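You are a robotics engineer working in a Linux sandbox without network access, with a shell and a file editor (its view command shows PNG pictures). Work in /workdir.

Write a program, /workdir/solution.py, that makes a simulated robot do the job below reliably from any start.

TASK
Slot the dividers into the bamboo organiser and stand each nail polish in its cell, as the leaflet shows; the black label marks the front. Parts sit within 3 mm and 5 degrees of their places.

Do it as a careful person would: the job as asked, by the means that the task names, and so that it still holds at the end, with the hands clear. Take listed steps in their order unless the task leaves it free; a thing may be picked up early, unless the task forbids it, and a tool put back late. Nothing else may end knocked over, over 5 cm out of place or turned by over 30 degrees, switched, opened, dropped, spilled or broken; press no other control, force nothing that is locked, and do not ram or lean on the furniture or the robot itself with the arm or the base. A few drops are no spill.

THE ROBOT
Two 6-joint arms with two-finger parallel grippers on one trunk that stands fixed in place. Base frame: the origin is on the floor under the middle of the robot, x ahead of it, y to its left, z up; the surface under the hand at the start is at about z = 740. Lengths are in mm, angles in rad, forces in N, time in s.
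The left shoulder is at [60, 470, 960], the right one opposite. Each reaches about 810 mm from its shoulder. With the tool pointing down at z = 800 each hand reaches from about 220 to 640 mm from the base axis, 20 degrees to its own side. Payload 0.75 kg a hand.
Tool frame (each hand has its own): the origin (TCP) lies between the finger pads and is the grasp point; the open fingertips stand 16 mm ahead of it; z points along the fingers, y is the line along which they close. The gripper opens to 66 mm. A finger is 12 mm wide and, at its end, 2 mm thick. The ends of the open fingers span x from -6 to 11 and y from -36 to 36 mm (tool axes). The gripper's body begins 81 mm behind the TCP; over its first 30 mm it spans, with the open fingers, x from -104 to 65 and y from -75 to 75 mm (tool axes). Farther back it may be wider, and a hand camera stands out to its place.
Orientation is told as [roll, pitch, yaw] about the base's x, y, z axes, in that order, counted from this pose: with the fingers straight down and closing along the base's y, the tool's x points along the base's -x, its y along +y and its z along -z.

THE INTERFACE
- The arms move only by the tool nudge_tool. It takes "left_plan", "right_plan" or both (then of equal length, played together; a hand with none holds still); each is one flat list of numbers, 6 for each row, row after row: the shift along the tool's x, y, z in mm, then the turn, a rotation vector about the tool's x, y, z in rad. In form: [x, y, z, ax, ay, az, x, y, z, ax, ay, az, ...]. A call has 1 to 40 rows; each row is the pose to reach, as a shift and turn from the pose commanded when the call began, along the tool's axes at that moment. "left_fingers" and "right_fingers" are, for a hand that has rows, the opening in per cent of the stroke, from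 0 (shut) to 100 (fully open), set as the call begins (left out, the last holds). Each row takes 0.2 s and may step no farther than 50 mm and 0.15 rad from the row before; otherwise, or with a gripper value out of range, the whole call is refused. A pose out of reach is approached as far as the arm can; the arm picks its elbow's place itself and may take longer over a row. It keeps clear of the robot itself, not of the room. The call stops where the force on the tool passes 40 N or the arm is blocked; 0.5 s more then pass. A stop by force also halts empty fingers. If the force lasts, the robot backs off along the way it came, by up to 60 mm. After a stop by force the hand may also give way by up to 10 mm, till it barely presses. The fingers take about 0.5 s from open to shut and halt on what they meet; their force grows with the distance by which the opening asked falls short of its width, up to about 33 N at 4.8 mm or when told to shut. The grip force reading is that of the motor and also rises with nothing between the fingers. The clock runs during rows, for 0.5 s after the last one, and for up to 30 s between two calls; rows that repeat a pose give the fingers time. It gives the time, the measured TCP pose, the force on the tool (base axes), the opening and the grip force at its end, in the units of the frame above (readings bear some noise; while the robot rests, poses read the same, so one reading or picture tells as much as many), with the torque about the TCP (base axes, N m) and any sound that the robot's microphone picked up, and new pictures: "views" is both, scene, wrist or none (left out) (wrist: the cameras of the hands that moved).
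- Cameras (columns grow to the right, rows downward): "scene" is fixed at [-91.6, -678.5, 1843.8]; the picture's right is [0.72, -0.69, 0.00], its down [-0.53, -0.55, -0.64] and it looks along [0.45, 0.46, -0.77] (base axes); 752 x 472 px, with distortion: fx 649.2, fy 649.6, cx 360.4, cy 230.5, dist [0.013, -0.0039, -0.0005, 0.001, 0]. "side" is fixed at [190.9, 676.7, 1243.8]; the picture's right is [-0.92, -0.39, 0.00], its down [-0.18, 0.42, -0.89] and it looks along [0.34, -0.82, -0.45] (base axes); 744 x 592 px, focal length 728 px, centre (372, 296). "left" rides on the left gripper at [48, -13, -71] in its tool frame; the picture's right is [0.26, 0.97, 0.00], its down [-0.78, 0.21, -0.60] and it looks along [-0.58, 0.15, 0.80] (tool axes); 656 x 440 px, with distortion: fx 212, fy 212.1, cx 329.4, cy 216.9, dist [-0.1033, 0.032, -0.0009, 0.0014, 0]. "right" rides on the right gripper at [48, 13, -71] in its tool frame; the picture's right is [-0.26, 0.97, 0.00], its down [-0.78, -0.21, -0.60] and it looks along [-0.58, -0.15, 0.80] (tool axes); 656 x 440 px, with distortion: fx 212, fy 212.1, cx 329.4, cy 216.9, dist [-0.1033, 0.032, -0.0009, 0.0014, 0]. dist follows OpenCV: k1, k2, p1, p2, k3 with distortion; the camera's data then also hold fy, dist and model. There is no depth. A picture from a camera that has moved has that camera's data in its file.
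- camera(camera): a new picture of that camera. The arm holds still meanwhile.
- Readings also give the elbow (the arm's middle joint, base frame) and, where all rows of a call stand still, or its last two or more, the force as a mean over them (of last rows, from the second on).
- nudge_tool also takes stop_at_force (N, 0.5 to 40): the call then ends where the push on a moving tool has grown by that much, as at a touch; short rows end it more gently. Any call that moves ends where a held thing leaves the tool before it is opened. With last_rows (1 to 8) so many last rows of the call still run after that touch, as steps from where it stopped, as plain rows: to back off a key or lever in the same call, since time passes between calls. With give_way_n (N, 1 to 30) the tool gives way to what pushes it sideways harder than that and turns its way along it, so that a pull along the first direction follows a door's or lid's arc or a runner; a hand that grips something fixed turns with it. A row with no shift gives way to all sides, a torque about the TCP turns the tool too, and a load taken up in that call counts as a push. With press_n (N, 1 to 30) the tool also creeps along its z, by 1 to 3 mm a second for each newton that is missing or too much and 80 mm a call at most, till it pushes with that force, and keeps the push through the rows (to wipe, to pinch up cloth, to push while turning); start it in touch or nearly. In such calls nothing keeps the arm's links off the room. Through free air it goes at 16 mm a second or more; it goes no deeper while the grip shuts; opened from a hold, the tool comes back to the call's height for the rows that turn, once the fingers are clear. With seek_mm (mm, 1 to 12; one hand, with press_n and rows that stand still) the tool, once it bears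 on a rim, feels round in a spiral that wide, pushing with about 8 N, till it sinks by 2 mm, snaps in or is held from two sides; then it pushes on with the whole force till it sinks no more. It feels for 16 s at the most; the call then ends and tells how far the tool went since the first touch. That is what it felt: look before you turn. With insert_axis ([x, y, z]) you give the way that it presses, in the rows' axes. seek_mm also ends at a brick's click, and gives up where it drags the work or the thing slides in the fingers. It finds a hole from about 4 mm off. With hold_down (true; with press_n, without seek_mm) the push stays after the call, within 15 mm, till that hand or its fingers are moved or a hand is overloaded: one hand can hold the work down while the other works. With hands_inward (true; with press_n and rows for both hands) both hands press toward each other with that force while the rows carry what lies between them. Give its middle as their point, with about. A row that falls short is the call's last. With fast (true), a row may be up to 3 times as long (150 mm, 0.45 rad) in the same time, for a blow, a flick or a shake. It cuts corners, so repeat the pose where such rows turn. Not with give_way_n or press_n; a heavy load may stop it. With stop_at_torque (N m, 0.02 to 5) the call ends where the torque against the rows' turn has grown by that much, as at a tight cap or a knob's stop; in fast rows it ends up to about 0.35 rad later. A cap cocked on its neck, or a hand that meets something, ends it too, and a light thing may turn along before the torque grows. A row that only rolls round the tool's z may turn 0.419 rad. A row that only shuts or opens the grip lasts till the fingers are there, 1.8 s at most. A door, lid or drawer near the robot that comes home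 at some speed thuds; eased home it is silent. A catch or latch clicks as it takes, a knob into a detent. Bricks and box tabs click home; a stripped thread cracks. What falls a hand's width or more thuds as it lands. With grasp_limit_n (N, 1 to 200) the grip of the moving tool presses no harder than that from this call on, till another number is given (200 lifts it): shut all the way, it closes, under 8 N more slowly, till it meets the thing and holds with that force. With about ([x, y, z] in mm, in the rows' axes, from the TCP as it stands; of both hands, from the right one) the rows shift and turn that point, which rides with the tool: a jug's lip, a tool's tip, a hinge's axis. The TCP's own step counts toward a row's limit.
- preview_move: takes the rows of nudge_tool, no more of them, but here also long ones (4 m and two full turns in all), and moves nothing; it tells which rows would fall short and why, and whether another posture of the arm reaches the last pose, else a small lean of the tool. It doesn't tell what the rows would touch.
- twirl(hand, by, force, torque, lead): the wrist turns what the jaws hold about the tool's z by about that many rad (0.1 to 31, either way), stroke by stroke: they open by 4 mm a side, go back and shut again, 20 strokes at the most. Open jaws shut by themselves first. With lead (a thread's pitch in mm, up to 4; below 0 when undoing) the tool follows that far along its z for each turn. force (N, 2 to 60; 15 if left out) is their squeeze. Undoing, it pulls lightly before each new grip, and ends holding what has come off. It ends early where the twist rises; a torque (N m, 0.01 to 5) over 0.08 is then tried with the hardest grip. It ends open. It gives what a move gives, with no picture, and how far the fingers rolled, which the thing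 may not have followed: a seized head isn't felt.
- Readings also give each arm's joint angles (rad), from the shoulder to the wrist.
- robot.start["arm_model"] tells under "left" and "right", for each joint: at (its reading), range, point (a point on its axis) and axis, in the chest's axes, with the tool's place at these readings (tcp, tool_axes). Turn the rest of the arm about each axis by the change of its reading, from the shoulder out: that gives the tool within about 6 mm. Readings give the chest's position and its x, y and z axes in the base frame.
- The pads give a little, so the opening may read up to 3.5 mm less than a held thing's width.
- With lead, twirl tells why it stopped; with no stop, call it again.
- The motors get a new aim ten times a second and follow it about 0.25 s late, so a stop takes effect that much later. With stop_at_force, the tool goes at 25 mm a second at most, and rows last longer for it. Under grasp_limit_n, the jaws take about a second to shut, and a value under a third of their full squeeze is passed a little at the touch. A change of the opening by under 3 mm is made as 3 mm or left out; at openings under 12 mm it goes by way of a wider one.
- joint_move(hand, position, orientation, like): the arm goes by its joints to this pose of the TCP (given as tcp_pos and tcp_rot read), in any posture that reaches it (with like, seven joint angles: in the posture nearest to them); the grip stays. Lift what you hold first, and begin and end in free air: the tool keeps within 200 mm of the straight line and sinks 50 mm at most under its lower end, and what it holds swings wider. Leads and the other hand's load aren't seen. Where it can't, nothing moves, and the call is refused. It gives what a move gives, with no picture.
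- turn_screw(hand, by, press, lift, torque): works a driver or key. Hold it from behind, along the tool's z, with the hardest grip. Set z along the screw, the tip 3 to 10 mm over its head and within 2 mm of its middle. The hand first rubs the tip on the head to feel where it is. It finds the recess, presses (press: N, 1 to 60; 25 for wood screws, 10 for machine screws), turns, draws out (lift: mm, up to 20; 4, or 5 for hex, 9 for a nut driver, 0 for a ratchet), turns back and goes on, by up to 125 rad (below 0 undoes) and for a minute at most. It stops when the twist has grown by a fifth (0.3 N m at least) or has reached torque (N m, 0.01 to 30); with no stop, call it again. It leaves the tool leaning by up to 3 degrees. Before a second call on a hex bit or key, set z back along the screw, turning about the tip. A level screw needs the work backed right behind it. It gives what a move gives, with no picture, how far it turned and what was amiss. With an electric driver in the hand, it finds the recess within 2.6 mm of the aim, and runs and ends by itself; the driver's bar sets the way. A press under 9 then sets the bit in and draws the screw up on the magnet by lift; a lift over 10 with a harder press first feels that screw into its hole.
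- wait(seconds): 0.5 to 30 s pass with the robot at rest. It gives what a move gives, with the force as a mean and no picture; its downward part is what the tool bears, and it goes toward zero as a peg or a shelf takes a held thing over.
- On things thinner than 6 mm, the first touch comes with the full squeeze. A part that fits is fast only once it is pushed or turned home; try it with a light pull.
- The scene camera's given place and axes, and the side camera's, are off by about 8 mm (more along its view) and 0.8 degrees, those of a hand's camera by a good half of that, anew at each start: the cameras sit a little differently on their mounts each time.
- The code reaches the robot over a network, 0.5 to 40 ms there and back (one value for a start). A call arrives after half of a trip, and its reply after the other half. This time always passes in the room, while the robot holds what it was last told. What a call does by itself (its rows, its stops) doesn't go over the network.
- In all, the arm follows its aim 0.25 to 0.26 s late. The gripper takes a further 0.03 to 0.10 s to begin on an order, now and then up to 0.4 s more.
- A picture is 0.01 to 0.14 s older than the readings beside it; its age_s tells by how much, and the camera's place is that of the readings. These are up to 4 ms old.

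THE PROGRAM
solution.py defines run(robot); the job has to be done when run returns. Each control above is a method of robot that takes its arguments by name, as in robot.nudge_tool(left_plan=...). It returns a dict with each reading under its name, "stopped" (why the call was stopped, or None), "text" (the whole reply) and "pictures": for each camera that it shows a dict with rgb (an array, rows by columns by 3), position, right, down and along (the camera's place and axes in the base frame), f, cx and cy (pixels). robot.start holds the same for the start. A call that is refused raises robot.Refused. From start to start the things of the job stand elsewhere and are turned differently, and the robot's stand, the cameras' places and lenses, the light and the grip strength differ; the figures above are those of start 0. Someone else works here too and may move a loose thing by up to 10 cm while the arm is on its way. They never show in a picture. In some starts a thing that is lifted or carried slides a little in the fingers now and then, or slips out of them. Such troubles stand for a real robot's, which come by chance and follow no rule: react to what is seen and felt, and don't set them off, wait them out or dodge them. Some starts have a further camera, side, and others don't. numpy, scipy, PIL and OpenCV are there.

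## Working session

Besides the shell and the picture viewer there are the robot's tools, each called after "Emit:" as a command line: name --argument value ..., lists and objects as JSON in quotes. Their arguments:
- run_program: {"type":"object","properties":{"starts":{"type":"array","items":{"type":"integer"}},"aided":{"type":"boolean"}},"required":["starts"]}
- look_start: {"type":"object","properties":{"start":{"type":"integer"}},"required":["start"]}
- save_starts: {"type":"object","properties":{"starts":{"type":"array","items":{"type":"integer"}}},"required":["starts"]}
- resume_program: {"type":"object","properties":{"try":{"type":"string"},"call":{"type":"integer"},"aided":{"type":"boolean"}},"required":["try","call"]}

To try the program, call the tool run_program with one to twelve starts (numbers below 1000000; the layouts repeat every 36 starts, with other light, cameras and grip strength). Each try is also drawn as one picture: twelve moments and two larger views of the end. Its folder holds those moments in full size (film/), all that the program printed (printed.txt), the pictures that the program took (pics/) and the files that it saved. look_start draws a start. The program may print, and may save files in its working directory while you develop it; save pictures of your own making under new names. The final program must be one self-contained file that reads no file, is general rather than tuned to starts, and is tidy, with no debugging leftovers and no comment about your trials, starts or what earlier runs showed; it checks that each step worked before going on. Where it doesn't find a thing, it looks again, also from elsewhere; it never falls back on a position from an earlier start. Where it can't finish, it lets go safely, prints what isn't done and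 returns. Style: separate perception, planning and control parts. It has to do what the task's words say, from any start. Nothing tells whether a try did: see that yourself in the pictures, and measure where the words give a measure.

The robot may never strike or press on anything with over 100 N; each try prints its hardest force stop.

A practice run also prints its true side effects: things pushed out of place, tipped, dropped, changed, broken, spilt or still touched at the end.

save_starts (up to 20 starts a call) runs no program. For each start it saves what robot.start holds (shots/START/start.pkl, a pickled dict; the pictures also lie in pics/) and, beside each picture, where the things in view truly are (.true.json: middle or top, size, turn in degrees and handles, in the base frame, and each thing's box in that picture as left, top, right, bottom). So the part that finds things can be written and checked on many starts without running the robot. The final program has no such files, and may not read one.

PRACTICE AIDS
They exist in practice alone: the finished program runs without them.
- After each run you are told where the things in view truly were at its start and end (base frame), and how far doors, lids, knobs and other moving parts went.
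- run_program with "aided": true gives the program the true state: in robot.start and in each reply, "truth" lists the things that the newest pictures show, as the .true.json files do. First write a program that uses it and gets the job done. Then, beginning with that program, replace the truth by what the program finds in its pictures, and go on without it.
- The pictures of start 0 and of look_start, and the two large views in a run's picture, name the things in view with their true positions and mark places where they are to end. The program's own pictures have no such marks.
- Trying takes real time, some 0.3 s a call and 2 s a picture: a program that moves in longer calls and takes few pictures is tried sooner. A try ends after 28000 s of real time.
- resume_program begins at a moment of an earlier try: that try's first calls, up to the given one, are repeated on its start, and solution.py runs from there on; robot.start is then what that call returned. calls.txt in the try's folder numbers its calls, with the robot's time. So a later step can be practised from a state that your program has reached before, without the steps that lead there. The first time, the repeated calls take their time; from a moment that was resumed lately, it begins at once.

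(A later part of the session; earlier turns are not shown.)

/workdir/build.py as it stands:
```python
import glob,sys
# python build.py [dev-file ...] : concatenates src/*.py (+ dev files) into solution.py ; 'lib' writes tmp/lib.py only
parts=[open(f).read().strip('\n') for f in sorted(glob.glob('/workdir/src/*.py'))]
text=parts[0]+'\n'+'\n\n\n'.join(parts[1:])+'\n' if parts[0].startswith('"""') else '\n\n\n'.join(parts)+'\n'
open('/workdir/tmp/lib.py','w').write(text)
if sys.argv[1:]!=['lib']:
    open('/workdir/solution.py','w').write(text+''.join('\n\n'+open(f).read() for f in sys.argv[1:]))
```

Emit:
run_program --starts '[216,217,218,219,220,221,222,223,224,225,226,227]'

```text
start 216: the program ran to its end; ended at 931 s after 482 calls; force stops 10, the hardest at 62 N; side effects: org frame is still touched; picture: runs/047_start216/film.png
truly, at the start (base frame, mm): long divider middle [565.0, 236.0, 765.0], turned 0.0 degrees; long divider middle [565.0, 170.0, 765.0], turned 0.0 degrees; long divider middle [565.0, 104.0, 765.0], turned 0.0 degrees; short divider middle [565.0, 269.0, 765.0], turned 0.0 degrees; short divider middle [565.0, 203.0, 765.0], turned 0.0 degrees; short divider middle [565.0, 137.0, 765.0], turned 0.0 degrees; short divider middle [565.0, 71.0, 765.0], turned 0.0 degrees; nail polish bottle middle [592.0, -437.0, 784.0], turned -90.0 degrees; nail polish bottle middle [528.0, -363.0, 784.0], turned -90.0 degrees; nail polish bottle middle [464.0, -437.0, 784.0], turned -90.0 degrees; nail polish bottle middle [656.0, -363.0, 784.0], turned -90.0 degrees; nail polish bottle middle [464.0, -363.0, 784.0], turned -90.0 degrees; nail polish bottle middle [528.0, -437.0, 784.0], turned -90.0 degrees; nail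 polish bottle middle [592.0, -363.0, 784.0], turned -90.0 degrees; bamboo organiser middle [540.0, -140.0, 763.0], turned -90.0 degrees; white tray middle [560.0, -400.0, 745.0], turned -90.0 degrees
truly, at the end (base frame, mm): long divider middle [287.0, 24.0, 824.0], turned -66.0 degrees; long divider middle [331.0, 46.0, 810.0], turned -66.0 degrees; long divider middle [365.0, 268.0, 760.0], turned -136.0 degrees; short divider middle [270.0, 279.0, 766.0], turned -35.0 degrees; short divider middle [316.0, 291.0, 760.0], turned -52.0 degrees; short divider middle [344.0, 317.0, 760.0], turned -38.0 degrees; short divider middle [379.0, 353.0, 766.0], turned -38.0 degrees; nail polish bottle middle [592.0, -437.0, 784.0], turned -90.0 degrees; nail polish bottle middle [528.0, -363.0, 784.0], turned -90.0 degrees; nail polish bottle middle [464.0, -437.0, 784.0], turned -90.0 degrees; nail polish bottle middle [656.0, -363.0, 784.0], turned -90.0 degrees; nail polish bottle middle [464.0, -363.0, 784.0], turned -90.0 degrees; nail polish bottle middle [528.0, -437.0, 784.0], turned -90.0 degrees; nail polish bottle middle [592.0, -363.0, 784.0], turned -90.0 degrees; white tray middle [560.0, -400.0, 745.0], turned -90.0 degrees; divider tray middle [566.0, 172.0, 749.0], turned -90.0 degrees
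Stopped: long divider 2 cannot be brought to its place as it is held. Not in place: the red bottle, the orange bottle, the yellow bottle, the green bottle, the blue bottle, the pink bottle, the purple bottle, long divider 2
The organiser is not back where it stood: not found: the organiser

start 217: the program ran to its end; ended at 812 s after 474 calls; force stops 1, the hardest at 40 N; side effects: none; picture: runs/047_start217/film.png
truly, at the start (base frame, mm): long divider middle [606.0, 298.0, 765.0], turned -3.0 degrees; long divider middle [603.0, 232.0, 765.0], turned -3.0 degrees; long divider middle [600.0, 166.0, 765.0], turned -3.0 degrees; short divider middle [608.0, 331.0, 765.0], turned -3.0 degrees; short divider middle [605.0, 265.0, 765.0], turned -3.0 degrees; short divider middle [601.0, 199.0, 765.0], turned -3.0 degrees; short divider middle [598.0, 133.0, 765.0], turned -3.0 degrees; nail polish bottle middle [642.0, -387.0, 784.0], turned -90.0 degrees; nail polish bottle middle [578.0, -313.0, 784.0], turned -90.0 degrees; nail polish bottle middle [514.0, -387.0, 784.0], turned -90.0 degrees; nail polish bottle middle [706.0, -313.0, 784.0], turned -90.0 degrees; nail polish bottle middle [514.0, -313.0, 784.0], turned -90.0 degrees; nail polish bottle middle [578.0, -387.0, 784.0], turned -90.0 degrees; nail polish bottle middle [642.0, -313.0, 784.0], turned -90.0 degrees; divider tray middle [603.0, 232.0, 749.0], turned -93.0 degrees; bamboo organiser middle [590.0, -90.0, 763.0], turned -90.0 degrees
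truly, at the end (base frame, mm): long divider middle [534.0, -88.0, 766.0], turned -90.0 degrees; long divider middle [585.0, -88.0, 766.0], turned -90.0 degrees; long divider middle [636.0, -88.0, 766.0], turned -90.0 degrees; short divider middle [585.0, -164.0, 766.0], turned 0.0 degrees; short divider middle [585.0, -113.0, 766.0], turned 0.0 degrees; short divider middle [585.0, -63.0, 766.0], turned 0.0 degrees; short divider middle [585.0, -12.0, 766.0], turned 0.0 degrees; nail polish bottle middle [661.0, 15.0, 785.0], turned -90.0 degrees; nail polish bottle middle [660.0, -37.0, 785.0], turned -90.0 degrees; nail polish bottle middle [662.0, -87.0, 785.0], turned -90.0 degrees; nail polish bottle middle [662.0, -140.0, 785.0], turned -90.0 degrees; nail polish bottle middle [660.0, -189.0, 785.0], turned -90.0 degrees; nail polish bottle middle [559.0, -37.0, 785.0], turned -90.0 degrees; nail polish bottle middle [559.0, -139.0, 785.0], turned -90.0 degrees; white tray middle [610.0, -350.0, 745.0], turned -90.0 degrees; divider tray middle [603.0, 231.0, 749.0], turned -93.0 degrees

start 218: the program ran to its end; ended at 774 s after 452 calls; force stops 0; side effects: none; picture: runs/047_start218/film.png
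truly, at the start (base frame, mm): long divider middle [605.0, 421.0, 765.0], turned -2.0 degrees; long divider middle [603.0, 355.0, 765.0], turned -2.0 degrees; long divider middle [601.0, 289.0, 765.0], turned -2.0 degrees; short divider middle [606.0, 454.0, 765.0], turned -2.0 degrees; short divider middle [604.0, 388.0, 765.0], turned -2.0 degrees; short divider middle [602.0, 322.0, 765.0], turned -2.0 degrees; short divider middle [600.0, 256.0, 765.0], turned -2.0 degrees; nail polish bottle middle [642.0, -237.0, 784.0], turned -90.0 degrees; nail polish bottle middle [578.0, -163.0, 784.0], turned -90.0 degrees; nail polish bottle middle [514.0, -237.0, 784.0], turned -90.0 degrees; nail polish bottle middle [706.0, -163.0, 784.0], turned -90.0 degrees; nail polish bottle middle [514.0, -163.0, 784.0], turned -90.0 degrees; nail polish bottle middle [578.0, -237.0, 784.0], turned -90.0 degrees; nail polish bottle middle [642.0, -163.0, 784.0], turned -90.0 degrees; divider tray middle [603.0, 355.0, 749.0], turned -92.0 degrees; bamboo organiser middle [590.0, 60.0, 763.0], turned -90.0 degrees
truly, at the end (base frame, mm): long divider middle [535.0, 60.0, 766.0], turned -89.0 degrees; long divider middle [586.0, 60.0, 766.0], turned -89.0 degrees; long divider middle [637.0, 61.0, 766.0], turned -89.0 degrees; short divider middle [587.0, -16.0, 766.0], turned 1.0 degrees; short divider middle [587.0, 35.0, 766.0], turned 1.0 degrees; short divider middle [586.0, 86.0, 766.0], turned 1.0 degrees; short divider middle [586.0, 137.0, 766.0], turned 1.0 degrees; nail polish bottle middle [661.0, 164.0, 785.0], turned -90.0 degrees; nail polish bottle middle [661.0, 112.0, 785.0], turned -89.0 degrees; nail polish bottle middle [662.0, 61.0, 785.0], turned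 -90.0 degrees; nail polish bottle middle [662.0, 11.0, 785.0], turned -89.0 degrees; nail polish bottle middle [663.0, -41.0, 785.0], turned -89.0 degrees; nail polish bottle middle [559.0, 112.0, 785.0], turned -91.0 degrees; nail polish bottle middle [560.0, 9.0, 785.0], turned -90.0 degrees; divider tray middle [603.0, 355.0, 749.0], turned -92.0 degrees; white tray middle [610.0, -200.0, 745.0], turned -90.0 degrees

start 219: the program ran to its end; ended at 745 s after 424 calls; force stops 0; side effects: none; picture: runs/047_start219/film.png
truly, at the start (base frame, mm): long divider middle [562.0, 332.0, 765.0], turned -1.0 degrees; long divider middle [561.0, 266.0, 765.0], turned -1.0 degrees; long divider middle [560.0, 200.0, 765.0], turned -1.0 degrees; short divider middle [562.0, 365.0, 765.0], turned -1.0 degrees; short divider middle [561.0, 299.0, 765.0], turned -1.0 degrees; short divider middle [560.0, 233.0, 765.0], turned -1.0 degrees; short divider middle [559.0, 167.0, 765.0], turned -1.0 degrees; nail polish bottle middle [592.0, -337.0, 784.0], turned -90.0 degrees; nail polish bottle middle [528.0, -263.0, 784.0], turned -90.0 degrees; nail polish bottle middle [464.0, -337.0, 784.0], turned -90.0 degrees; nail polish bottle middle [656.0, -263.0, 784.0], turned -90.0 degrees; nail polish bottle middle [464.0, -263.0, 784.0], turned -90.0 degrees; nail polish bottle middle [528.0, -337.0, 784.0], turned -90.0 degrees; nail polish bottle middle [592.0, -263.0, 784.0], turned -90.0 degrees; bamboo organiser middle [540.0, -40.0, 763.0], turned -90.0 degrees; divider tray middle [561.0, 266.0, 749.0], turned -91.0 degrees
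truly, at the end (base frame, mm): long divider middle [484.0, -35.0, 766.0], turned -90.0 degrees; long divider middle [535.0, -35.0, 766.0], turned -90.0 degrees; long divider middle [586.0, -35.0, 766.0], turned -90.0 degrees; short divider middle [535.0, -112.0, 766.0], turned 0.0 degrees; short divider middle [535.0, -60.0, 766.0], turned 0.0 degrees; short divider middle [535.0, -10.0, 766.0], turned 0.0 degrees; short divider middle [535.0, 41.0, 766.0], turned 0.0 degrees; nail polish bottle middle [611.0, 65.0, 785.0], turned -90.0 degrees; nail polish bottle middle [611.0, 15.0, 785.0], turned -90.0 degrees; nail polish bottle middle [610.0, -36.0, 785.0], turned -91.0 degrees; nail polish bottle middle [610.0, -86.0, 785.0], turned -90.0 degrees; nail polish bottle middle [611.0, -136.0, 785.0], turned -86.0 degrees; nail polish bottle middle [508.0, 16.0, 785.0], turned -90.0 degrees; nail polish bottle middle [508.0, -86.0, 785.0], turned -90.0 degrees; white tray middle [560.0, -300.0, 745.0], turned -90.0 degrees; divider tray middle [561.0, 266.0, 749.0], turned -91.0 degrees

start 220: the program ran to its end; ended at 771 s after 427 calls; force stops 0; side effects: none; picture: runs/047_start220/film.png
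truly, at the start (base frame, mm): long divider middle [568.0, 340.0, 765.0], turned -5.0 degrees; long divider middle [562.0, 274.0, 765.0], turned -5.0 degrees; long divider middle [557.0, 209.0, 765.0], turned -5.0 degrees; short divider middle [571.0, 373.0, 765.0], turned -5.0 degrees; short divider middle [565.0, 307.0, 765.0], turned -5.0 degrees; short divider middle [560.0, 242.0, 765.0], turned -5.0 degrees; short divider middle [554.0, 176.0, 765.0], turned -5.0 degrees; nail polish bottle middle [592.0, -337.0, 784.0], turned -90.0 degrees; nail polish bottle middle [528.0, -263.0, 784.0], turned -90.0 degrees; nail polish bottle middle [464.0, -337.0, 784.0], turned -90.0 degrees; nail polish bottle middle [656.0, -263.0, 784.0], turned -90.0 degrees; nail polish bottle middle [464.0, -263.0, 784.0], turned -90.0 degrees; nail polish bottle middle [528.0, -337.0, 784.0], turned -90.0 degrees; nail polish bottle middle [592.0, -263.0, 784.0], turned -90.0 degrees; bamboo organiser middle [540.0, -40.0, 763.0], turned -90.0 degrees; divider tray middle [562.0, 274.0, 749.0], turned -95.0 degrees
truly, at the end (base frame, mm): long divider middle [485.0, -38.0, 766.0], turned -90.0 degrees; long divider middle [536.0, -37.0, 766.0], turned -90.0 degrees; long divider middle [587.0, -37.0, 766.0], turned -90.0 degrees; short divider middle [537.0, -114.0, 766.0], turned 0.0 degrees; short divider middle [536.0, -63.0, 766.0], turned 0.0 degrees; short divider middle [537.0, -11.0, 766.0], turned 0.0 degrees; short divider middle [536.0, 39.0, 766.0], turned 0.0 degrees; nail polish bottle middle [612.0, 64.0, 785.0], turned -90.0 degrees; nail polish bottle middle [613.0, 14.0, 785.0], turned -90.0 degrees; nail polish bottle middle [612.0, -37.0, 785.0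], turned -91.0 degrees; nail polish bottle middle [612.0, -88.0, 785.0], turned -91.0 degrees; nail polish bottle middle [612.0, -139.0, 785.0], turned -91.0 degrees; nail polish bottle middle [509.0, 14.0, 785.0], turned -89.0 degrees; nail polish bottle middle [510.0, -87.0, 785.0], turned -91.0 degrees; white tray middle [560.0, -300.0, 745.0], turned -90.0 degrees; divider tray middle [562.0, 274.0, 749.0], turned -95.0 degrees

start 221: the program ran to its end; ended at 735 s after 425 calls; force stops 0; side effects: none; picture: runs/047_start221/film.png
truly, at the start (base frame, mm): long divider middle [557.0, 290.0, 765.0], turned -5.0 degrees; long divider middle [551.0, 224.0, 765.0], turned -5.0 degrees; long divider middle [546.0, 158.0, 765.0], turned -5.0 degrees; short divider middle [559.0, 323.0, 765.0], turned -5.0 degrees; short divider middle [554.0, 257.0, 765.0], turned -5.0 degrees; short divider middle [549.0, 191.0, 765.0], turned -5.0 degrees; short divider middle [544.0, 125.0, 765.0], turned -5.0 degrees; nail polish bottle middle [592.0, -387.0, 784.0], turned -90.0 degrees; nail polish bottle middle [528.0, -313.0, 784.0], turned -90.0 degrees; nail polish bottle middle [464.0, -387.0, 784.0], turned -90.0 degrees; nail polish bottle middle [656.0, -313.0, 784.0], turned -90.0 degrees; nail polish bottle middle [464.0, -313.0, 784.0], turned -90.0 degrees; nail polish bottle middle [528.0, -387.0, 784.0], turned -90.0 degrees; nail polish bottle middle [592.0, -313.0, 784.0], turned -90.0 degrees; divider tray middle [551.0, 224.0, 749.0], turned -95.0 degrees; bamboo organiser middle [540.0, -90.0, 763.0], turned -90.0 degrees
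truly, at the end (base frame, mm): long divider middle [483.0, -89.0, 766.0], turned -89.0 degrees; long divider middle [535.0, -88.0, 766.0], turned -89.0 degrees; long divider middle [586.0, -88.0, 766.0], turned -89.0 degrees; short divider middle [536.0, -165.0, 766.0], turned 1.0 degrees; short divider middle [535.0, -114.0, 766.0], turned 1.0 degrees; short divider middle [534.0, -63.0, 766.0], turned 1.0 degrees; short divider middle [533.0, -12.0, 766.0], turned 1.0 degrees; nail polish bottle middle [609.0, 14.0, 785.0], turned -88.0 degrees; nail polish bottle middle [611.0, -36.0, 785.0], turned -88.0 degrees; nail polish bottle middle [611.0, -88.0, 785.0], turned -89.0 degrees; nail polish bottle middle [611.0, -138.0, 785.0], turned -88.0 degrees; nail polish bottle middle [611.0, -190.0, 785.0], turned -89.0 degrees; nail polish bottle middle [509.0, -37.0, 785.0], turned -88.0 degrees; nail polish bottle middle [510.0, -140.0, 785.0], turned -89.0 degrees; white tray middle [560.0, -350.0, 745.0], turned -90.0 degrees; divider tray middle [551.0, 223.0, 749.0], turned -94.0 degrees

start 222: the program ran to its end; ended at 952 s after 599 calls; force stops 0; side effects: none; picture: runs/047_start222/film.png
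truly, at the start (base frame, mm): long divider middle [565.0, 332.0, 765.0], turned -2.0 degrees; long divider middle [563.0, 266.0, 765.0], turned -2.0 degrees; long divider middle [561.0, 200.0, 765.0], turned -2.0 degrees; short divider middle [566.0, 365.0, 765.0], turned -2.0 degrees; short divider middle [564.0, 299.0, 765.0], turned -2.0 degrees; short divider middle [562.0, 233.0, 765.0], turned -2.0 degrees; short divider middle [560.0, 167.0, 765.0], turned -2.0 degrees; nail polish bottle middle [592.0, -337.0, 784.0], turned -90.0 degrees; nail polish bottle middle [528.0, -263.0, 784.0], turned -90.0 degrees; nail polish bottle middle [464.0, -337.0, 784.0], turned -90.0 degrees; nail polish bottle middle [656.0, -263.0, 784.0], turned -90.0 degrees; nail polish bottle middle [464.0, -263.0, 784.0], turned -90.0 degrees; nail polish bottle middle [528.0, -337.0, 784.0], turned -90.0 degrees; nail polish bottle middle [592.0, -263.0, 784.0], turned -90.0 degrees; divider tray middle [563.0, 266.0, 749.0], turned -92.0 degrees; bamboo organiser middle [540.0, -40.0, 763.0], turned -90.0 degrees
truly, at the end (base frame, mm): long divider middle [485.0, -37.0, 766.0], turned -90.0 degrees; long divider middle [536.0, -36.0, 766.0], turned -90.0 degrees; long divider middle [587.0, -36.0, 766.0], turned -90.0 degrees; short divider middle [536.0, -113.0, 766.0], turned 0.0 degrees; short divider middle [536.0, -62.0, 766.0], turned 0.0 degrees; short divider middle [536.0, -11.0, 766.0], turned 0.0 degrees; short divider middle [535.0, 40.0, 766.0], turned 0.0 degrees; nail polish bottle middle [610.0, 64.0, 785.0], turned -92.0 degrees; nail polish bottle middle [611.0, 14.0, 785.0], turned -90.0 degrees; nail polish bottle middle [611.0, -37.0, 785.0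], turned -90.0 degrees; nail polish bottle middle [612.0, -87.0, 785.0], turned -90.0 degrees; nail polish bottle middle [612.0, -138.0, 785.0], turned -89.0 degrees; nail polish bottle middle [509.0, 13.0, 785.0], turned -90.0 degrees; nail polish bottle middle [510.0, -89.0, 785.0], turned -90.0 degrees; white tray middle [560.0, -300.0, 745.0], turned -90.0 degrees; divider tray middle [563.0, 265.0, 749.0], turned -92.0 degrees

start 223: the program ran to its end; ended at 869 s after 537 calls; force stops 0; side effects: none; picture: runs/047_start223/film.png
truly, at the start (base frame, mm): long divider middle [561.0, 330.0, 765.0], turned -1.0 degrees; long divider middle [560.0, 264.0, 765.0], turned -1.0 degrees; long divider middle [559.0, 198.0, 765.0], turned -1.0 degrees; short divider middle [562.0, 363.0, 765.0], turned -1.0 degrees; short divider middle [561.0, 297.0, 765.0], turned -1.0 degrees; short divider middle [560.0, 231.0, 765.0], turned -1.0 degrees; short divider middle [559.0, 165.0, 765.0], turned -1.0 degrees; nail polish bottle middle [592.0, -337.0, 784.0], turned -90.0 degrees; nail polish bottle middle [528.0, -263.0, 784.0], turned -90.0 degrees; nail polish bottle middle [464.0, -337.0, 784.0], turned -90.0 degrees; nail polish bottle middle [656.0, -263.0, 784.0], turned -90.0 degrees; nail polish bottle middle [464.0, -263.0, 784.0], turned -90.0 degrees; nail polish bottle middle [528.0, -337.0, 784.0], turned -90.0 degrees; nail polish bottle middle [592.0, -263.0, 784.0], turned -90.0 degrees; bamboo organiser middle [540.0, -40.0, 763.0], turned -90.0 degrees; white tray middle [560.0, -300.0, 745.0], turned -90.0 degrees
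truly, at the end (base frame, mm): long divider middle [485.0, -37.0, 766.0], turned -90.0 degrees; long divider middle [535.0, -38.0, 766.0], turned -90.0 degrees; long divider middle [587.0, -38.0, 766.0], turned -90.0 degrees; short divider middle [535.0, -114.0, 766.0], turned 0.0 degrees; short divider middle [535.0, -63.0, 766.0], turned 0.0 degrees; short divider middle [536.0, -12.0, 766.0], turned 0.0 degrees; short divider middle [536.0, 39.0, 766.0], turned 0.0 degrees; nail polish bottle middle [613.0, 63.0, 785.0], turned -91.0 degrees; nail polish bottle middle [612.0, 12.0, 785.0], turned -90.0 degrees; nail polish bottle middle [612.0, -37.0, 785.0], turned -90.0 degrees; nail polish bottle middle [611.0, -89.0, 785.0], turned -90.0 degrees; nail polish bottle middle [613.0, -140.0, 785.0], turned -90.0 degrees; nail polish bottle middle [510.0, 12.0, 785.0], turned -90.0 degrees; nail polish bottle middle [509.0, -89.0, 785.0], turned -90.0 degrees; white tray middle [560.0, -300.0, 745.0], turned -90.0 degrees; divider tray middle [560.0, 265.0, 749.0], turned -91.0 degrees

start 224: the program ran to its end; ended at 876 s after 537 calls; force stops 0; side effects: none; picture: runs/047_start224/film.png
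truly, at the start (base frame, mm): long divider middle [559.0, 334.0, 765.0], turned -1.0 degrees; long divider middle [559.0, 268.0, 765.0], turned -1.0 degrees; long divider middle [558.0, 202.0, 765.0], turned -1.0 degrees; short divider middle [560.0, 367.0, 765.0], turned -1.0 degrees; short divider middle [559.0, 301.0, 765.0], turned -1.0 degrees; short divider middle [558.0, 235.0, 765.0], turned -1.0 degrees; short divider middle [558.0, 169.0, 765.0], turned -1.0 degrees; nail polish bottle middle [592.0, -337.0, 784.0], turned -90.0 degrees; nail polish bottle middle [528.0, -263.0, 784.0], turned -90.0 degrees; nail polish bottle middle [464.0, -337.0, 784.0], turned -90.0 degrees; nail polish bottle middle [656.0, -263.0, 784.0], turned -90.0 degrees; nail polish bottle middle [464.0, -263.0, 784.0], turned -90.0 degrees; nail polish bottle middle [528.0, -337.0, 784.0], turned -90.0 degrees; nail polish bottle middle [592.0, -263.0, 784.0], turned -90.0 degrees; bamboo organiser middle [540.0, -40.0, 763.0], turned -90.0 degrees; white tray middle [560.0, -300.0, 745.0], turned -90.0 degrees
truly, at the end (base frame, mm): long divider middle [486.0, -36.0, 766.0], turned -90.0 degrees; long divider middle [537.0, -36.0, 766.0], turned -90.0 degrees; long divider middle [588.0, -36.0, 766.0], turned -90.0 degrees; short divider middle [537.0, -112.0, 766.0], turned 0.0 degrees; short divider middle [537.0, -61.0, 766.0], turned 0.0 degrees; short divider middle [537.0, -10.0, 766.0], turned 0.0 degrees; short divider middle [536.0, 41.0, 766.0], turned 0.0 degrees; nail polish bottle middle [613.0, 67.0, 785.0], turned -89.0 degrees; nail polish bottle middle [612.0, 15.0, 785.0], turned -92.0 degrees; nail polish bottle middle [614.0, -36.0, 785.0],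 turned -89.0 degrees; nail polish bottle middle [614.0, -87.0, 785.0], turned -89.0 degrees; nail polish bottle middle [614.0, -138.0, 785.0], turned -89.0 degrees; nail polish bottle middle [511.0, 15.0, 785.0], turned -94.0 degrees; nail polish bottle middle [512.0, -87.0, 785.0], turned -92.0 degrees; white tray middle [560.0, -300.0, 745.0], turned -90.0 degrees; divider tray middle [559.0, 269.0, 749.0], turned -91.0 degrees

start 225: the program ran to its end; ended at 840 s after 484 calls; force stops 0; side effects: none; picture: runs/047_start225/film.png
truly, at the start (base frame, mm): long divider middle [553.0, 249.0, 765.0], turned -1.0 degrees; long divider middle [552.0, 183.0, 765.0], turned -1.0 degrees; long divider middle [550.0, 117.0, 765.0], turned -1.0 degrees; short divider middle [554.0, 282.0, 765.0], turned -1.0 degrees; short divider middle [552.0, 216.0, 765.0], turned -1.0 degrees; short divider middle [551.0, 150.0, 765.0], turned -1.0 degrees; short divider middle [549.0, 84.0, 765.0], turned -1.0 degrees; nail polish bottle middle [592.0, -437.0, 784.0], turned -90.0 degrees; nail polish bottle middle [528.0, -363.0, 784.0], turned -90.0 degrees; nail polish bottle middle [464.0, -437.0, 784.0], turned -90.0 degrees; nail polish bottle middle [656.0, -363.0, 784.0], turned -90.0 degrees; nail polish bottle middle [464.0, -363.0, 784.0], turned -90.0 degrees; nail polish bottle middle [528.0, -437.0, 784.0], turned -90.0 degrees; nail polish bottle middle [592.0, -363.0, 784.0], turned -90.0 degrees; bamboo organiser middle [540.0, -140.0, 763.0], turned -90.0 degrees; mirror leaflet middle [699.0, 810.0, 873.0], turned -90.0 degrees
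truly, at the end (base frame, mm): long divider middle [486.0, -139.0, 766.0], turned -89.0 degrees; long divider middle [537.0, -138.0, 766.0], turned -89.0 degrees; long divider middle [588.0, -137.0, 766.0], turned -89.0 degrees; short divider middle [539.0, -215.0, 766.0], turned 1.0 degrees; short divider middle [537.0, -163.0, 766.0], turned 1.0 degrees; short divider middle [536.0, -112.0, 766.0], turned 1.0 degrees; short divider middle [536.0, -62.0, 766.0], turned 1.0 degrees; nail polish bottle middle [611.0, -34.0, 785.0], turned -90.0 degrees; nail polish bottle middle [611.0, -87.0, 785.0], turned -90.0 degrees; nail polish bottle middle [612.0, -138.0, 785.0], turned -90.0 degrees; nail polish bottle middle [613.0, -189.0, 785.0], turned -88.0 degrees; nail polish bottle middle [614.0, -240.0, 785.0], turned -84.0 degrees; nail polish bottle middle [509.0, -88.0, 785.0], turned -90.0 degrees; nail polish bottle middle [511.0, -190.0, 785.0], turned -90.0 degrees; white tray middle [560.0, -400.0, 745.0], turned -90.0 degrees; divider tray middle [552.0, 183.0, 749.0], turned -91.0 degrees

start 226: the program ran to its end; ended at 1087 s after 713 calls; force stops 0; side effects: none; picture: runs/047_start226/film.png
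truly, at the start (base frame, mm): long divider middle [565.0, 344.0, 765.0], turned -8.0 degrees; long divider middle [556.0, 279.0, 765.0], turned -8.0 degrees; long divider middle [547.0, 213.0, 765.0], turned -8.0 degrees; short divider middle [570.0, 377.0, 765.0], turned -8.0 degrees; short divider middle [561.0, 311.0, 765.0], turned -8.0 degrees; short divider middle [552.0, 246.0, 765.0], turned -8.0 degrees; short divider middle [543.0, 180.0, 765.0], turned -8.0 degrees; nail polish bottle middle [592.0, -337.0, 784.0], turned -90.0 degrees; nail polish bottle middle [528.0, -263.0, 784.0], turned -90.0 degrees; nail polish bottle middle [464.0, -337.0, 784.0], turned -90.0 degrees; nail polish bottle middle [656.0, -263.0, 784.0], turned -90.0 degrees; nail polish bottle middle [464.0, -263.0, 784.0], turned -90.0 degrees; nail polish bottle middle [528.0, -337.0, 784.0], turned -90.0 degrees; nail polish bottle middle [592.0, -263.0, 784.0], turned -90.0 degrees; divider tray middle [556.0, 279.0, 749.0], turned -98.0 degrees; bamboo organiser middle [540.0, -40.0, 763.0], turned -90.0 degrees
truly, at the end (base frame, mm): long divider middle [486.0, -36.0, 766.0], turned -90.0 degrees; long divider middle [537.0, -37.0, 766.0], turned -90.0 degrees; long divider middle [588.0, -37.0, 766.0], turned -90.0 degrees; short divider middle [537.0, -114.0, 766.0], turned 0.0 degrees; short divider middle [537.0, -62.0, 766.0], turned 0.0 degrees; short divider middle [537.0, -11.0, 766.0], turned 0.0 degrees; short divider middle [537.0, 40.0, 766.0], turned 0.0 degrees; nail polish bottle middle [615.0, 62.0, 785.0], turned -91.0 degrees; nail polish bottle middle [613.0, 13.0, 785.0], turned -100.0 degrees; nail polish bottle middle [614.0, -38.0, 785.0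], turned -90.0 degrees; nail polish bottle middle [613.0, -87.0, 785.0], turned -90.0 degrees; nail polish bottle middle [612.0, -139.0, 785.0], turned -90.0 degrees; nail polish bottle middle [511.0, 14.0, 785.0], turned -90.0 degrees; nail polish bottle middle [511.0, -86.0, 785.0], turned -90.0 degrees; divider tray middle [556.0, 279.0, 749.0], turned -98.0 degrees; white tray middle [560.0, -300.0, 745.0], turned -90.0 degrees

start 227: the program ran to its end; ended at 786 s after 483 calls; force stops 0; side effects: none; picture: runs/047_start227/film.png
truly, at the start (base frame, mm): long divider middle [555.0, 390.0, 765.0], turned -2.0 degrees; long divider middle [553.0, 324.0, 765.0], turned -2.0 degrees; long divider middle [551.0, 258.0, 765.0], turned -2.0 degrees; short divider middle [557.0, 423.0, 765.0], turned -2.0 degrees; short divider middle [554.0, 357.0, 765.0], turned -2.0 degrees; short divider middle [552.0, 291.0, 765.0], turned -2.0 degrees; short divider middle [550.0, 225.0, 765.0], turned -2.0 degrees; nail polish bottle middle [592.0, -287.0, 784.0], turned -90.0 degrees; nail polish bottle middle [528.0, -213.0, 784.0], turned -90.0 degrees; nail polish bottle middle [464.0, -287.0, 784.0], turned -90.0 degrees; nail polish bottle middle [656.0, -213.0, 784.0], turned -90.0 degrees; nail polish bottle middle [464.0, -213.0, 784.0], turned -90.0 degrees; nail polish bottle middle [528.0, -287.0, 784.0], turned -90.0 degrees; nail polish bottle middle [592.0, -213.0, 784.0], turned -90.0 degrees; bamboo organiser middle [540.0, 10.0, 763.0], turned -90.0 degrees; divider tray middle [553.0, 324.0, 749.0], turned -92.0 degrees
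truly, at the end (base frame, mm): long divider middle [485.0, 6.0, 766.0], turned -89.0 degrees; long divider middle [536.0, 7.0, 766.0], turned -89.0 degrees; long divider middle [587.0, 8.0, 766.0], turned -89.0 degrees; short divider middle [538.0, -70.0, 766.0], turned 1.0 degrees; short divider middle [537.0, -18.0, 766.0], turned 1.0 degrees; short divider middle [535.0, 33.0, 766.0], turned 1.0 degrees; short divider middle [534.0, 84.0, 766.0], turned 1.0 degrees; nail polish bottle middle [610.0, 109.0, 785.0], turned -89.0 degrees; nail polish bottle middle [610.0, 59.0, 785.0], turned -90.0 degrees; nail polish bottle middle [612.0, 8.0, 785.0], turned -89.0 degrees; nail polish bottle middle [613.0, -42.0, 785.0], turned -89.0 degrees; nail polish bottle middle [612.0, -93.0, 785.0], turned -90.0 degrees; nail polish bottle middle [509.0, 59.0, 785.0], turned -89.0 degrees; nail polish bottle middle [511.0, -45.0, 785.0], turned -91.0 degrees; divider tray middle [553.0, 324.0, 749.0], turned -92.0 degrees; white tray middle [560.0, -250.0, 745.0], turned -90.0 degrees
```

```bash
cd /workdir; ls runs/047_start216; head -c 1500 runs/047_start216/calls.txt; echo; grep -n -i "stop\|thud" runs/047_start216/calls.txt | cut -c1-250 | head -30; grep -n -i "stop\|thud" runs/047_start217/calls.txt | cut -c1-250 | head
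```

```text
calls.txt
film
film.png
pics
printed.txt
solution.py
1 0.8 s joint_move
2 1.6 s joint_move
3 7.3 s nudge_tool
4 7.4 s camera
5 7.4 s camera
6 15.8 s nudge_tool
7 15.9 s camera
8 15.9 s camera
9 20.7 s nudge_tool
10 20.7 s camera
11 20.8 s camera
12 27.4 s nudge_tool
13 27.4 s camera
14 27.4 s camera
15 29.8 s nudge_tool
16 29.8 s camera
17 29.9 s camera
18 31.6 s nudge_tool
19 32.9 s nudge_tool
20 35.1 s nudge_tool
21 41.3 s nudge_tool
22 42.6 s nudge_tool
23 44.4 s nudge_tool
24 44.4 s camera
25 44.4 s camera
26 48.8 s nudge_tool
27 48.8 s camera
28 48.8 s camera
29 51.1 s nudge_tool
30 51.2 s camera
31 51.2 s camera
32 53.0 s nudge_tool
33 54.3 s nudge_tool
34 56.4 s nudge_tool
35 60.6 s nudge_tool
36 61.9 s nudge_tool
37 63.8 s nudge_tool
38 63.8 s camera
39 63.8 s camera
40 69.7 s nudge_tool
41 69.7 s camera
42 72.1 s nudge_tool
43 72.1 s camera
44 75.4 s nudge_tool
45 76.7 s nudge_tool
46 78.1 s nudge_tool
47 80.4 s nudge_tool
48 85.4 s nudge_tool
49 86.9 s nudge_tool
50 87.0 s camera
51 87.0 s camera
52 88.8 s nudge_tool
53 90.2 s nudge_tool
54 94.5 s nudge_tool
55 97.7 s nudge_tool
56 97.7 s camera
57 97.8 s camera
58 99.4 s nudge_tool
59 106.1 s nudge_tool
60 106.2 s camera
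61 106.2 s camera
62 109.8 s nudge_tool
63 111.1 s nudge_tool
64 113.7 s nudge_tool
65 113.7 s camera
66 113.8 s camera
67 115.7 s nudge_tool
68 121.1 s nudge_tool
69 121.2 s camera
70 125.2 s nudge_tool
71 125.2 s camera
72 127.0 s nudge_tool
73 128.4 s nudge_tool
74 129.7 s nudge_tool
75 132.1 s nudge_tool
76 137.7 s nudge_tool
77 139.0 s nudge_too
```

View /workdir/runs/047_start216/film.png

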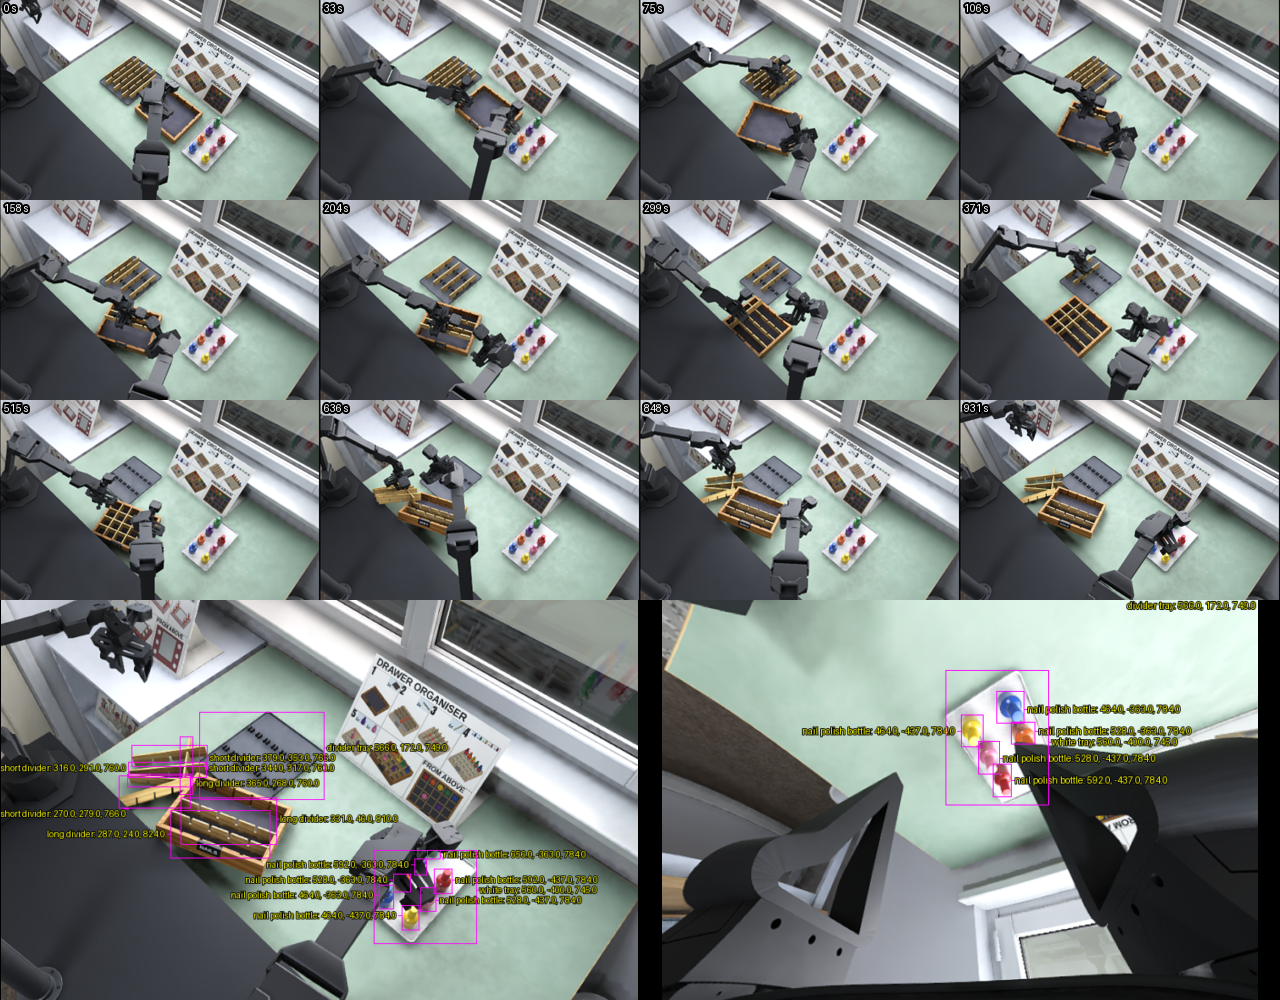

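```bash
cd /workdir && python build.py dev/hooks.py && cat dev/opts.json
```

```text
{}
```

Emit:
run_program --starts '[216,217,226,222]' --aided true

```text
start 216: the program ran to its end; ended at 868 s after 488 calls; force stops 0; side effects: none; picture: runs/048_start216/film.png
truly, at the start (base frame, mm): long divider middle [565.0, 236.0, 765.0], turned 0.0 degrees; long divider middle [565.0, 170.0, 765.0], turned 0.0 degrees; long divider middle [565.0, 104.0, 765.0], turned 0.0 degrees; short divider middle [565.0, 269.0, 765.0], turned 0.0 degrees; short divider middle [565.0, 203.0, 765.0], turned 0.0 degrees; short divider middle [565.0, 137.0, 765.0], turned 0.0 degrees; short divider middle [565.0, 71.0, 765.0], turned 0.0 degrees; nail polish bottle middle [592.0, -437.0, 784.0], turned -90.0 degrees; nail polish bottle middle [528.0, -363.0, 784.0], turned -90.0 degrees; nail polish bottle middle [464.0, -437.0, 784.0], turned -90.0 degrees; nail polish bottle middle [656.0, -363.0, 784.0], turned -90.0 degrees; nail polish bottle middle [464.0, -363.0, 784.0], turned -90.0 degrees; nail polish bottle middle [528.0, -437.0, 784.0], turned -90.0 degrees; nail polish bottle middle [592.0, -363.0, 784.0], turned -90.0 degrees; bamboo organiser middle [540.0, -140.0, 763.0], turned -90.0 degrees; white tray middle [560.0, -400.0, 745.0], turned -90.0 degrees
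truly, at the end (base frame, mm): long divider middle [484.0, -139.0, 766.0], turned -90.0 degrees; long divider middle [535.0, -139.0, 766.0], turned -90.0 degrees; long divider middle [586.0, -139.0, 766.0], turned -90.0 degrees; short divider middle [535.0, -215.0, 766.0], turned 0.0 degrees; short divider middle [535.0, -164.0, 766.0], turned 0.0 degrees; short divider middle [536.0, -113.0, 766.0], turned 0.0 degrees; short divider middle [535.0, -62.0, 766.0], turned 0.0 degrees; nail polish bottle middle [611.0, -37.0, 785.0], turned -88.0 degrees; nail polish bottle middle [611.0, -88.0, 785.0], turned -94.0 degrees; nail polish bottle middle [610.0, -139.0, 785.0], turned -89.0 degrees; nail polish bottle middle [611.0, -190.0, 785.0], turned -90.0 degrees; nail polish bottle middle [611.0, -241.0, 785.0], turned -90.0 degrees; nail polish bottle middle [508.0, -87.0, 785.0], turned -89.0 degrees; nail polish bottle middle [510.0, -190.0, 785.0], turned -89.0 degrees; white tray middle [560.0, -400.0, 745.0], turned -90.0 degrees; divider tray middle [565.0, 171.0, 749.0], turned -90.0 degrees
[280] TROUBLE the red bottle is not in the middle of its cell
calls 488 looks 172 real 974 cpu 115

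start 217: the program ran to its end; ended at 776 s after 442 calls; force stops 0; side effects: none; picture: runs/048_start217/film.png
truly, at the start (base frame, mm): long divider middle [606.0, 298.0, 765.0], turned -3.0 degrees; long divider middle [603.0, 232.0, 765.0], turned -3.0 degrees; long divider middle [600.0, 166.0, 765.0], turned -3.0 degrees; short divider middle [608.0, 331.0, 765.0], turned -3.0 degrees; short divider middle [605.0, 265.0, 765.0], turned -3.0 degrees; short divider middle [601.0, 199.0, 765.0], turned -3.0 degrees; short divider middle [598.0, 133.0, 765.0], turned -3.0 degrees; nail polish bottle middle [642.0, -387.0, 784.0], turned -90.0 degrees; nail polish bottle middle [578.0, -313.0, 784.0], turned -90.0 degrees; nail polish bottle middle [514.0, -387.0, 784.0], turned -90.0 degrees; nail polish bottle middle [706.0, -313.0, 784.0], turned -90.0 degrees; nail polish bottle middle [514.0, -313.0, 784.0], turned -90.0 degrees; nail polish bottle middle [578.0, -387.0, 784.0], turned -90.0 degrees; nail polish bottle middle [642.0, -313.0, 784.0], turned -90.0 degrees; divider tray middle [603.0, 232.0, 749.0], turned -93.0 degrees; bamboo organiser middle [590.0, -90.0, 763.0], turned -90.0 degrees
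truly, at the end (base frame, mm): long divider middle [535.0, -86.0, 766.0], turned -90.0 degrees; long divider middle [586.0, -86.0, 766.0], turned -90.0 degrees; long divider middle [636.0, -86.0, 766.0], turned -90.0 degrees; short divider middle [586.0, -162.0, 766.0], turned 0.0 degrees; short divider middle [585.0, -112.0, 766.0], turned 0.0 degrees; short divider middle [585.0, -60.0, 766.0], turned 0.0 degrees; short divider middle [585.0, -9.0, 766.0], turned 0.0 degrees; nail polish bottle middle [661.0, 15.0, 785.0], turned -89.0 degrees; nail polish bottle middle [661.0, -36.0, 785.0], turned -89.0 degrees; nail polish bottle middle [661.0, -85.0, 785.0], turned -91.0 degrees; nail polish bottle middle [660.0, -137.0, 785.0], turned -90.0 degrees; nail polish bottle middle [662.0, -188.0, 785.0], turned -89.0 degrees; nail polish bottle middle [559.0, -36.0, 785.0], turned -89.0 degrees; nail polish bottle middle [559.0, -137.0, 785.0], turned -89.0 degrees; white tray middle [610.0, -350.0, 745.0], turned -90.0 degrees; divider tray middle [603.0, 232.0, 749.0], turned -93.0 degrees
[288] TROUBLE the orange bottle is not in the middle of its cell
calls 442 looks 158 real 847 cpu 75

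start 226: the program ran to its end; ended at 784 s after 458 calls; force stops 0; side effects: none; picture: runs/048_start226/film.png
truly, at the start (base frame, mm): long divider middle [565.0, 344.0, 765.0], turned -8.0 degrees; long divider middle [556.0, 279.0, 765.0], turned -8.0 degrees; long divider middle [547.0, 213.0, 765.0], turned -8.0 degrees; short divider middle [570.0, 377.0, 765.0], turned -8.0 degrees; short divider middle [561.0, 311.0, 765.0], turned -8.0 degrees; short divider middle [552.0, 246.0, 765.0], turned -8.0 degrees; short divider middle [543.0, 180.0, 765.0], turned -8.0 degrees; nail polish bottle middle [592.0, -337.0, 784.0], turned -90.0 degrees; nail polish bottle middle [528.0, -263.0, 784.0], turned -90.0 degrees; nail polish bottle middle [464.0, -337.0, 784.0], turned -90.0 degrees; nail polish bottle middle [656.0, -263.0, 784.0], turned -90.0 degrees; nail polish bottle middle [464.0, -263.0, 784.0], turned -90.0 degrees; nail polish bottle middle [528.0, -337.0, 784.0], turned -90.0 degrees; nail polish bottle middle [592.0, -263.0, 784.0], turned -90.0 degrees; divider tray middle [556.0, 279.0, 749.0], turned -98.0 degrees; bamboo organiser middle [540.0, -40.0, 763.0], turned -90.0 degrees
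truly, at the end (base frame, mm): long divider middle [486.0, -37.0, 766.0], turned -90.0 degrees; long divider middle [537.0, -37.0, 766.0], turned -90.0 degrees; long divider middle [588.0, -37.0, 766.0], turned -90.0 degrees; short divider middle [537.0, -114.0, 766.0], turned 0.0 degrees; short divider middle [537.0, -62.0, 766.0], turned 0.0 degrees; short divider middle [537.0, -11.0, 766.0], turned 0.0 degrees; short divider middle [538.0, 39.0, 766.0], turned 0.0 degrees; nail polish bottle middle [612.0, 64.0, 785.0], turned -90.0 degrees; nail polish bottle middle [612.0, 14.0, 785.0], turned -91.0 degrees; nail polish bottle middle [613.0, -38.0, 785.0], turned -90.0 degrees; nail polish bottle middle [612.0, -88.0, 785.0], turned -90.0 degrees; nail polish bottle middle [613.0, -138.0, 785.0], turned -89.0 degrees; nail polish bottle middle [511.0, 14.0, 785.0], turned -92.0 degrees; nail polish bottle middle [512.0, -88.0, 785.0], turned -90.0 degrees; white tray middle [560.0, -300.0, 745.0], turned -90.0 degrees; divider tray middle [556.0, 277.0, 749.0], turned -98.0 degrees
[368] TROUBLE the pink bottle is not in the middle of its cell
[412] TROUBLE the purple bottle is not in the middle of its cell
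calls 458 looks 161 real 857 cpu 78

start 222: the program ran to its end; ended at 812 s after 487 calls; force stops 0; side effects: none; picture: runs/048_start222/film.png
truly, at the start (base frame, mm): long divider middle [565.0, 332.0, 765.0], turned -2.0 degrees; long divider middle [563.0, 266.0, 765.0], turned -2.0 degrees; long divider middle [561.0, 200.0, 765.0], turned -2.0 degrees; short divider middle [566.0, 365.0, 765.0], turned -2.0 degrees; short divider middle [564.0, 299.0, 765.0], turned -2.0 degrees; short divider middle [562.0, 233.0, 765.0], turned -2.0 degrees; short divider middle [560.0, 167.0, 765.0], turned -2.0 degrees; nail polish bottle middle [592.0, -337.0, 784.0], turned -90.0 degrees; nail polish bottle middle [528.0, -263.0, 784.0], turned -90.0 degrees; nail polish bottle middle [464.0, -337.0, 784.0], turned -90.0 degrees; nail polish bottle middle [656.0, -263.0, 784.0], turned -90.0 degrees; nail polish bottle middle [464.0, -263.0, 784.0], turned -90.0 degrees; nail polish bottle middle [528.0, -337.0, 784.0], turned -90.0 degrees; nail polish bottle middle [592.0, -263.0, 784.0], turned -90.0 degrees; divider tray middle [563.0, 266.0, 749.0], turned -92.0 degrees; bamboo organiser middle [540.0, -40.0, 763.0], turned -90.0 degrees
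truly, at the end (base frame, mm): long divider middle [486.0, -36.0, 766.0], turned -90.0 degrees; long divider middle [537.0, -37.0, 766.0], turned -90.0 degrees; long divider middle [588.0, -37.0, 766.0], turned -90.0 degrees; short divider middle [538.0, -113.0, 766.0], turned 0.0 degrees; short divider middle [537.0, -62.0, 766.0], turned 0.0 degrees; short divider middle [537.0, -11.0, 766.0], turned 0.0 degrees; short divider middle [537.0, 40.0, 766.0], turned 0.0 degrees; nail polish bottle middle [612.0, 64.0, 785.0], turned -90.0 degrees; nail polish bottle middle [613.0, 14.0, 785.0], turned -90.0 degrees; nail polish bottle middle [614.0, -37.0, 785.0], turned -89.0 degrees; nail polish bottle middle [613.0, -87.0, 785.0], turned -90.0 degrees; nail polish bottle middle [613.0, -140.0, 785.0], turned -90.0 degrees; nail polish bottle middle [510.0, 13.0, 785.0], turned -91.0 degrees; nail polish bottle middle [511.0, -88.0, 785.0], turned -90.0 degrees; white tray middle [560.0, -300.0, 745.0], turned -90.0 degrees; divider tray middle [563.0, 266.0, 749.0], turned -92.0 degrees
[254] TROUBLE the red bottle is not in the middle of its cell
[328] TROUBLE the yellow bottle is not in the middle of its cell
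[351] TROUBLE the yellow bottle is not in the middle of its cell
calls 487 looks 174 real 888 cpu 75
```

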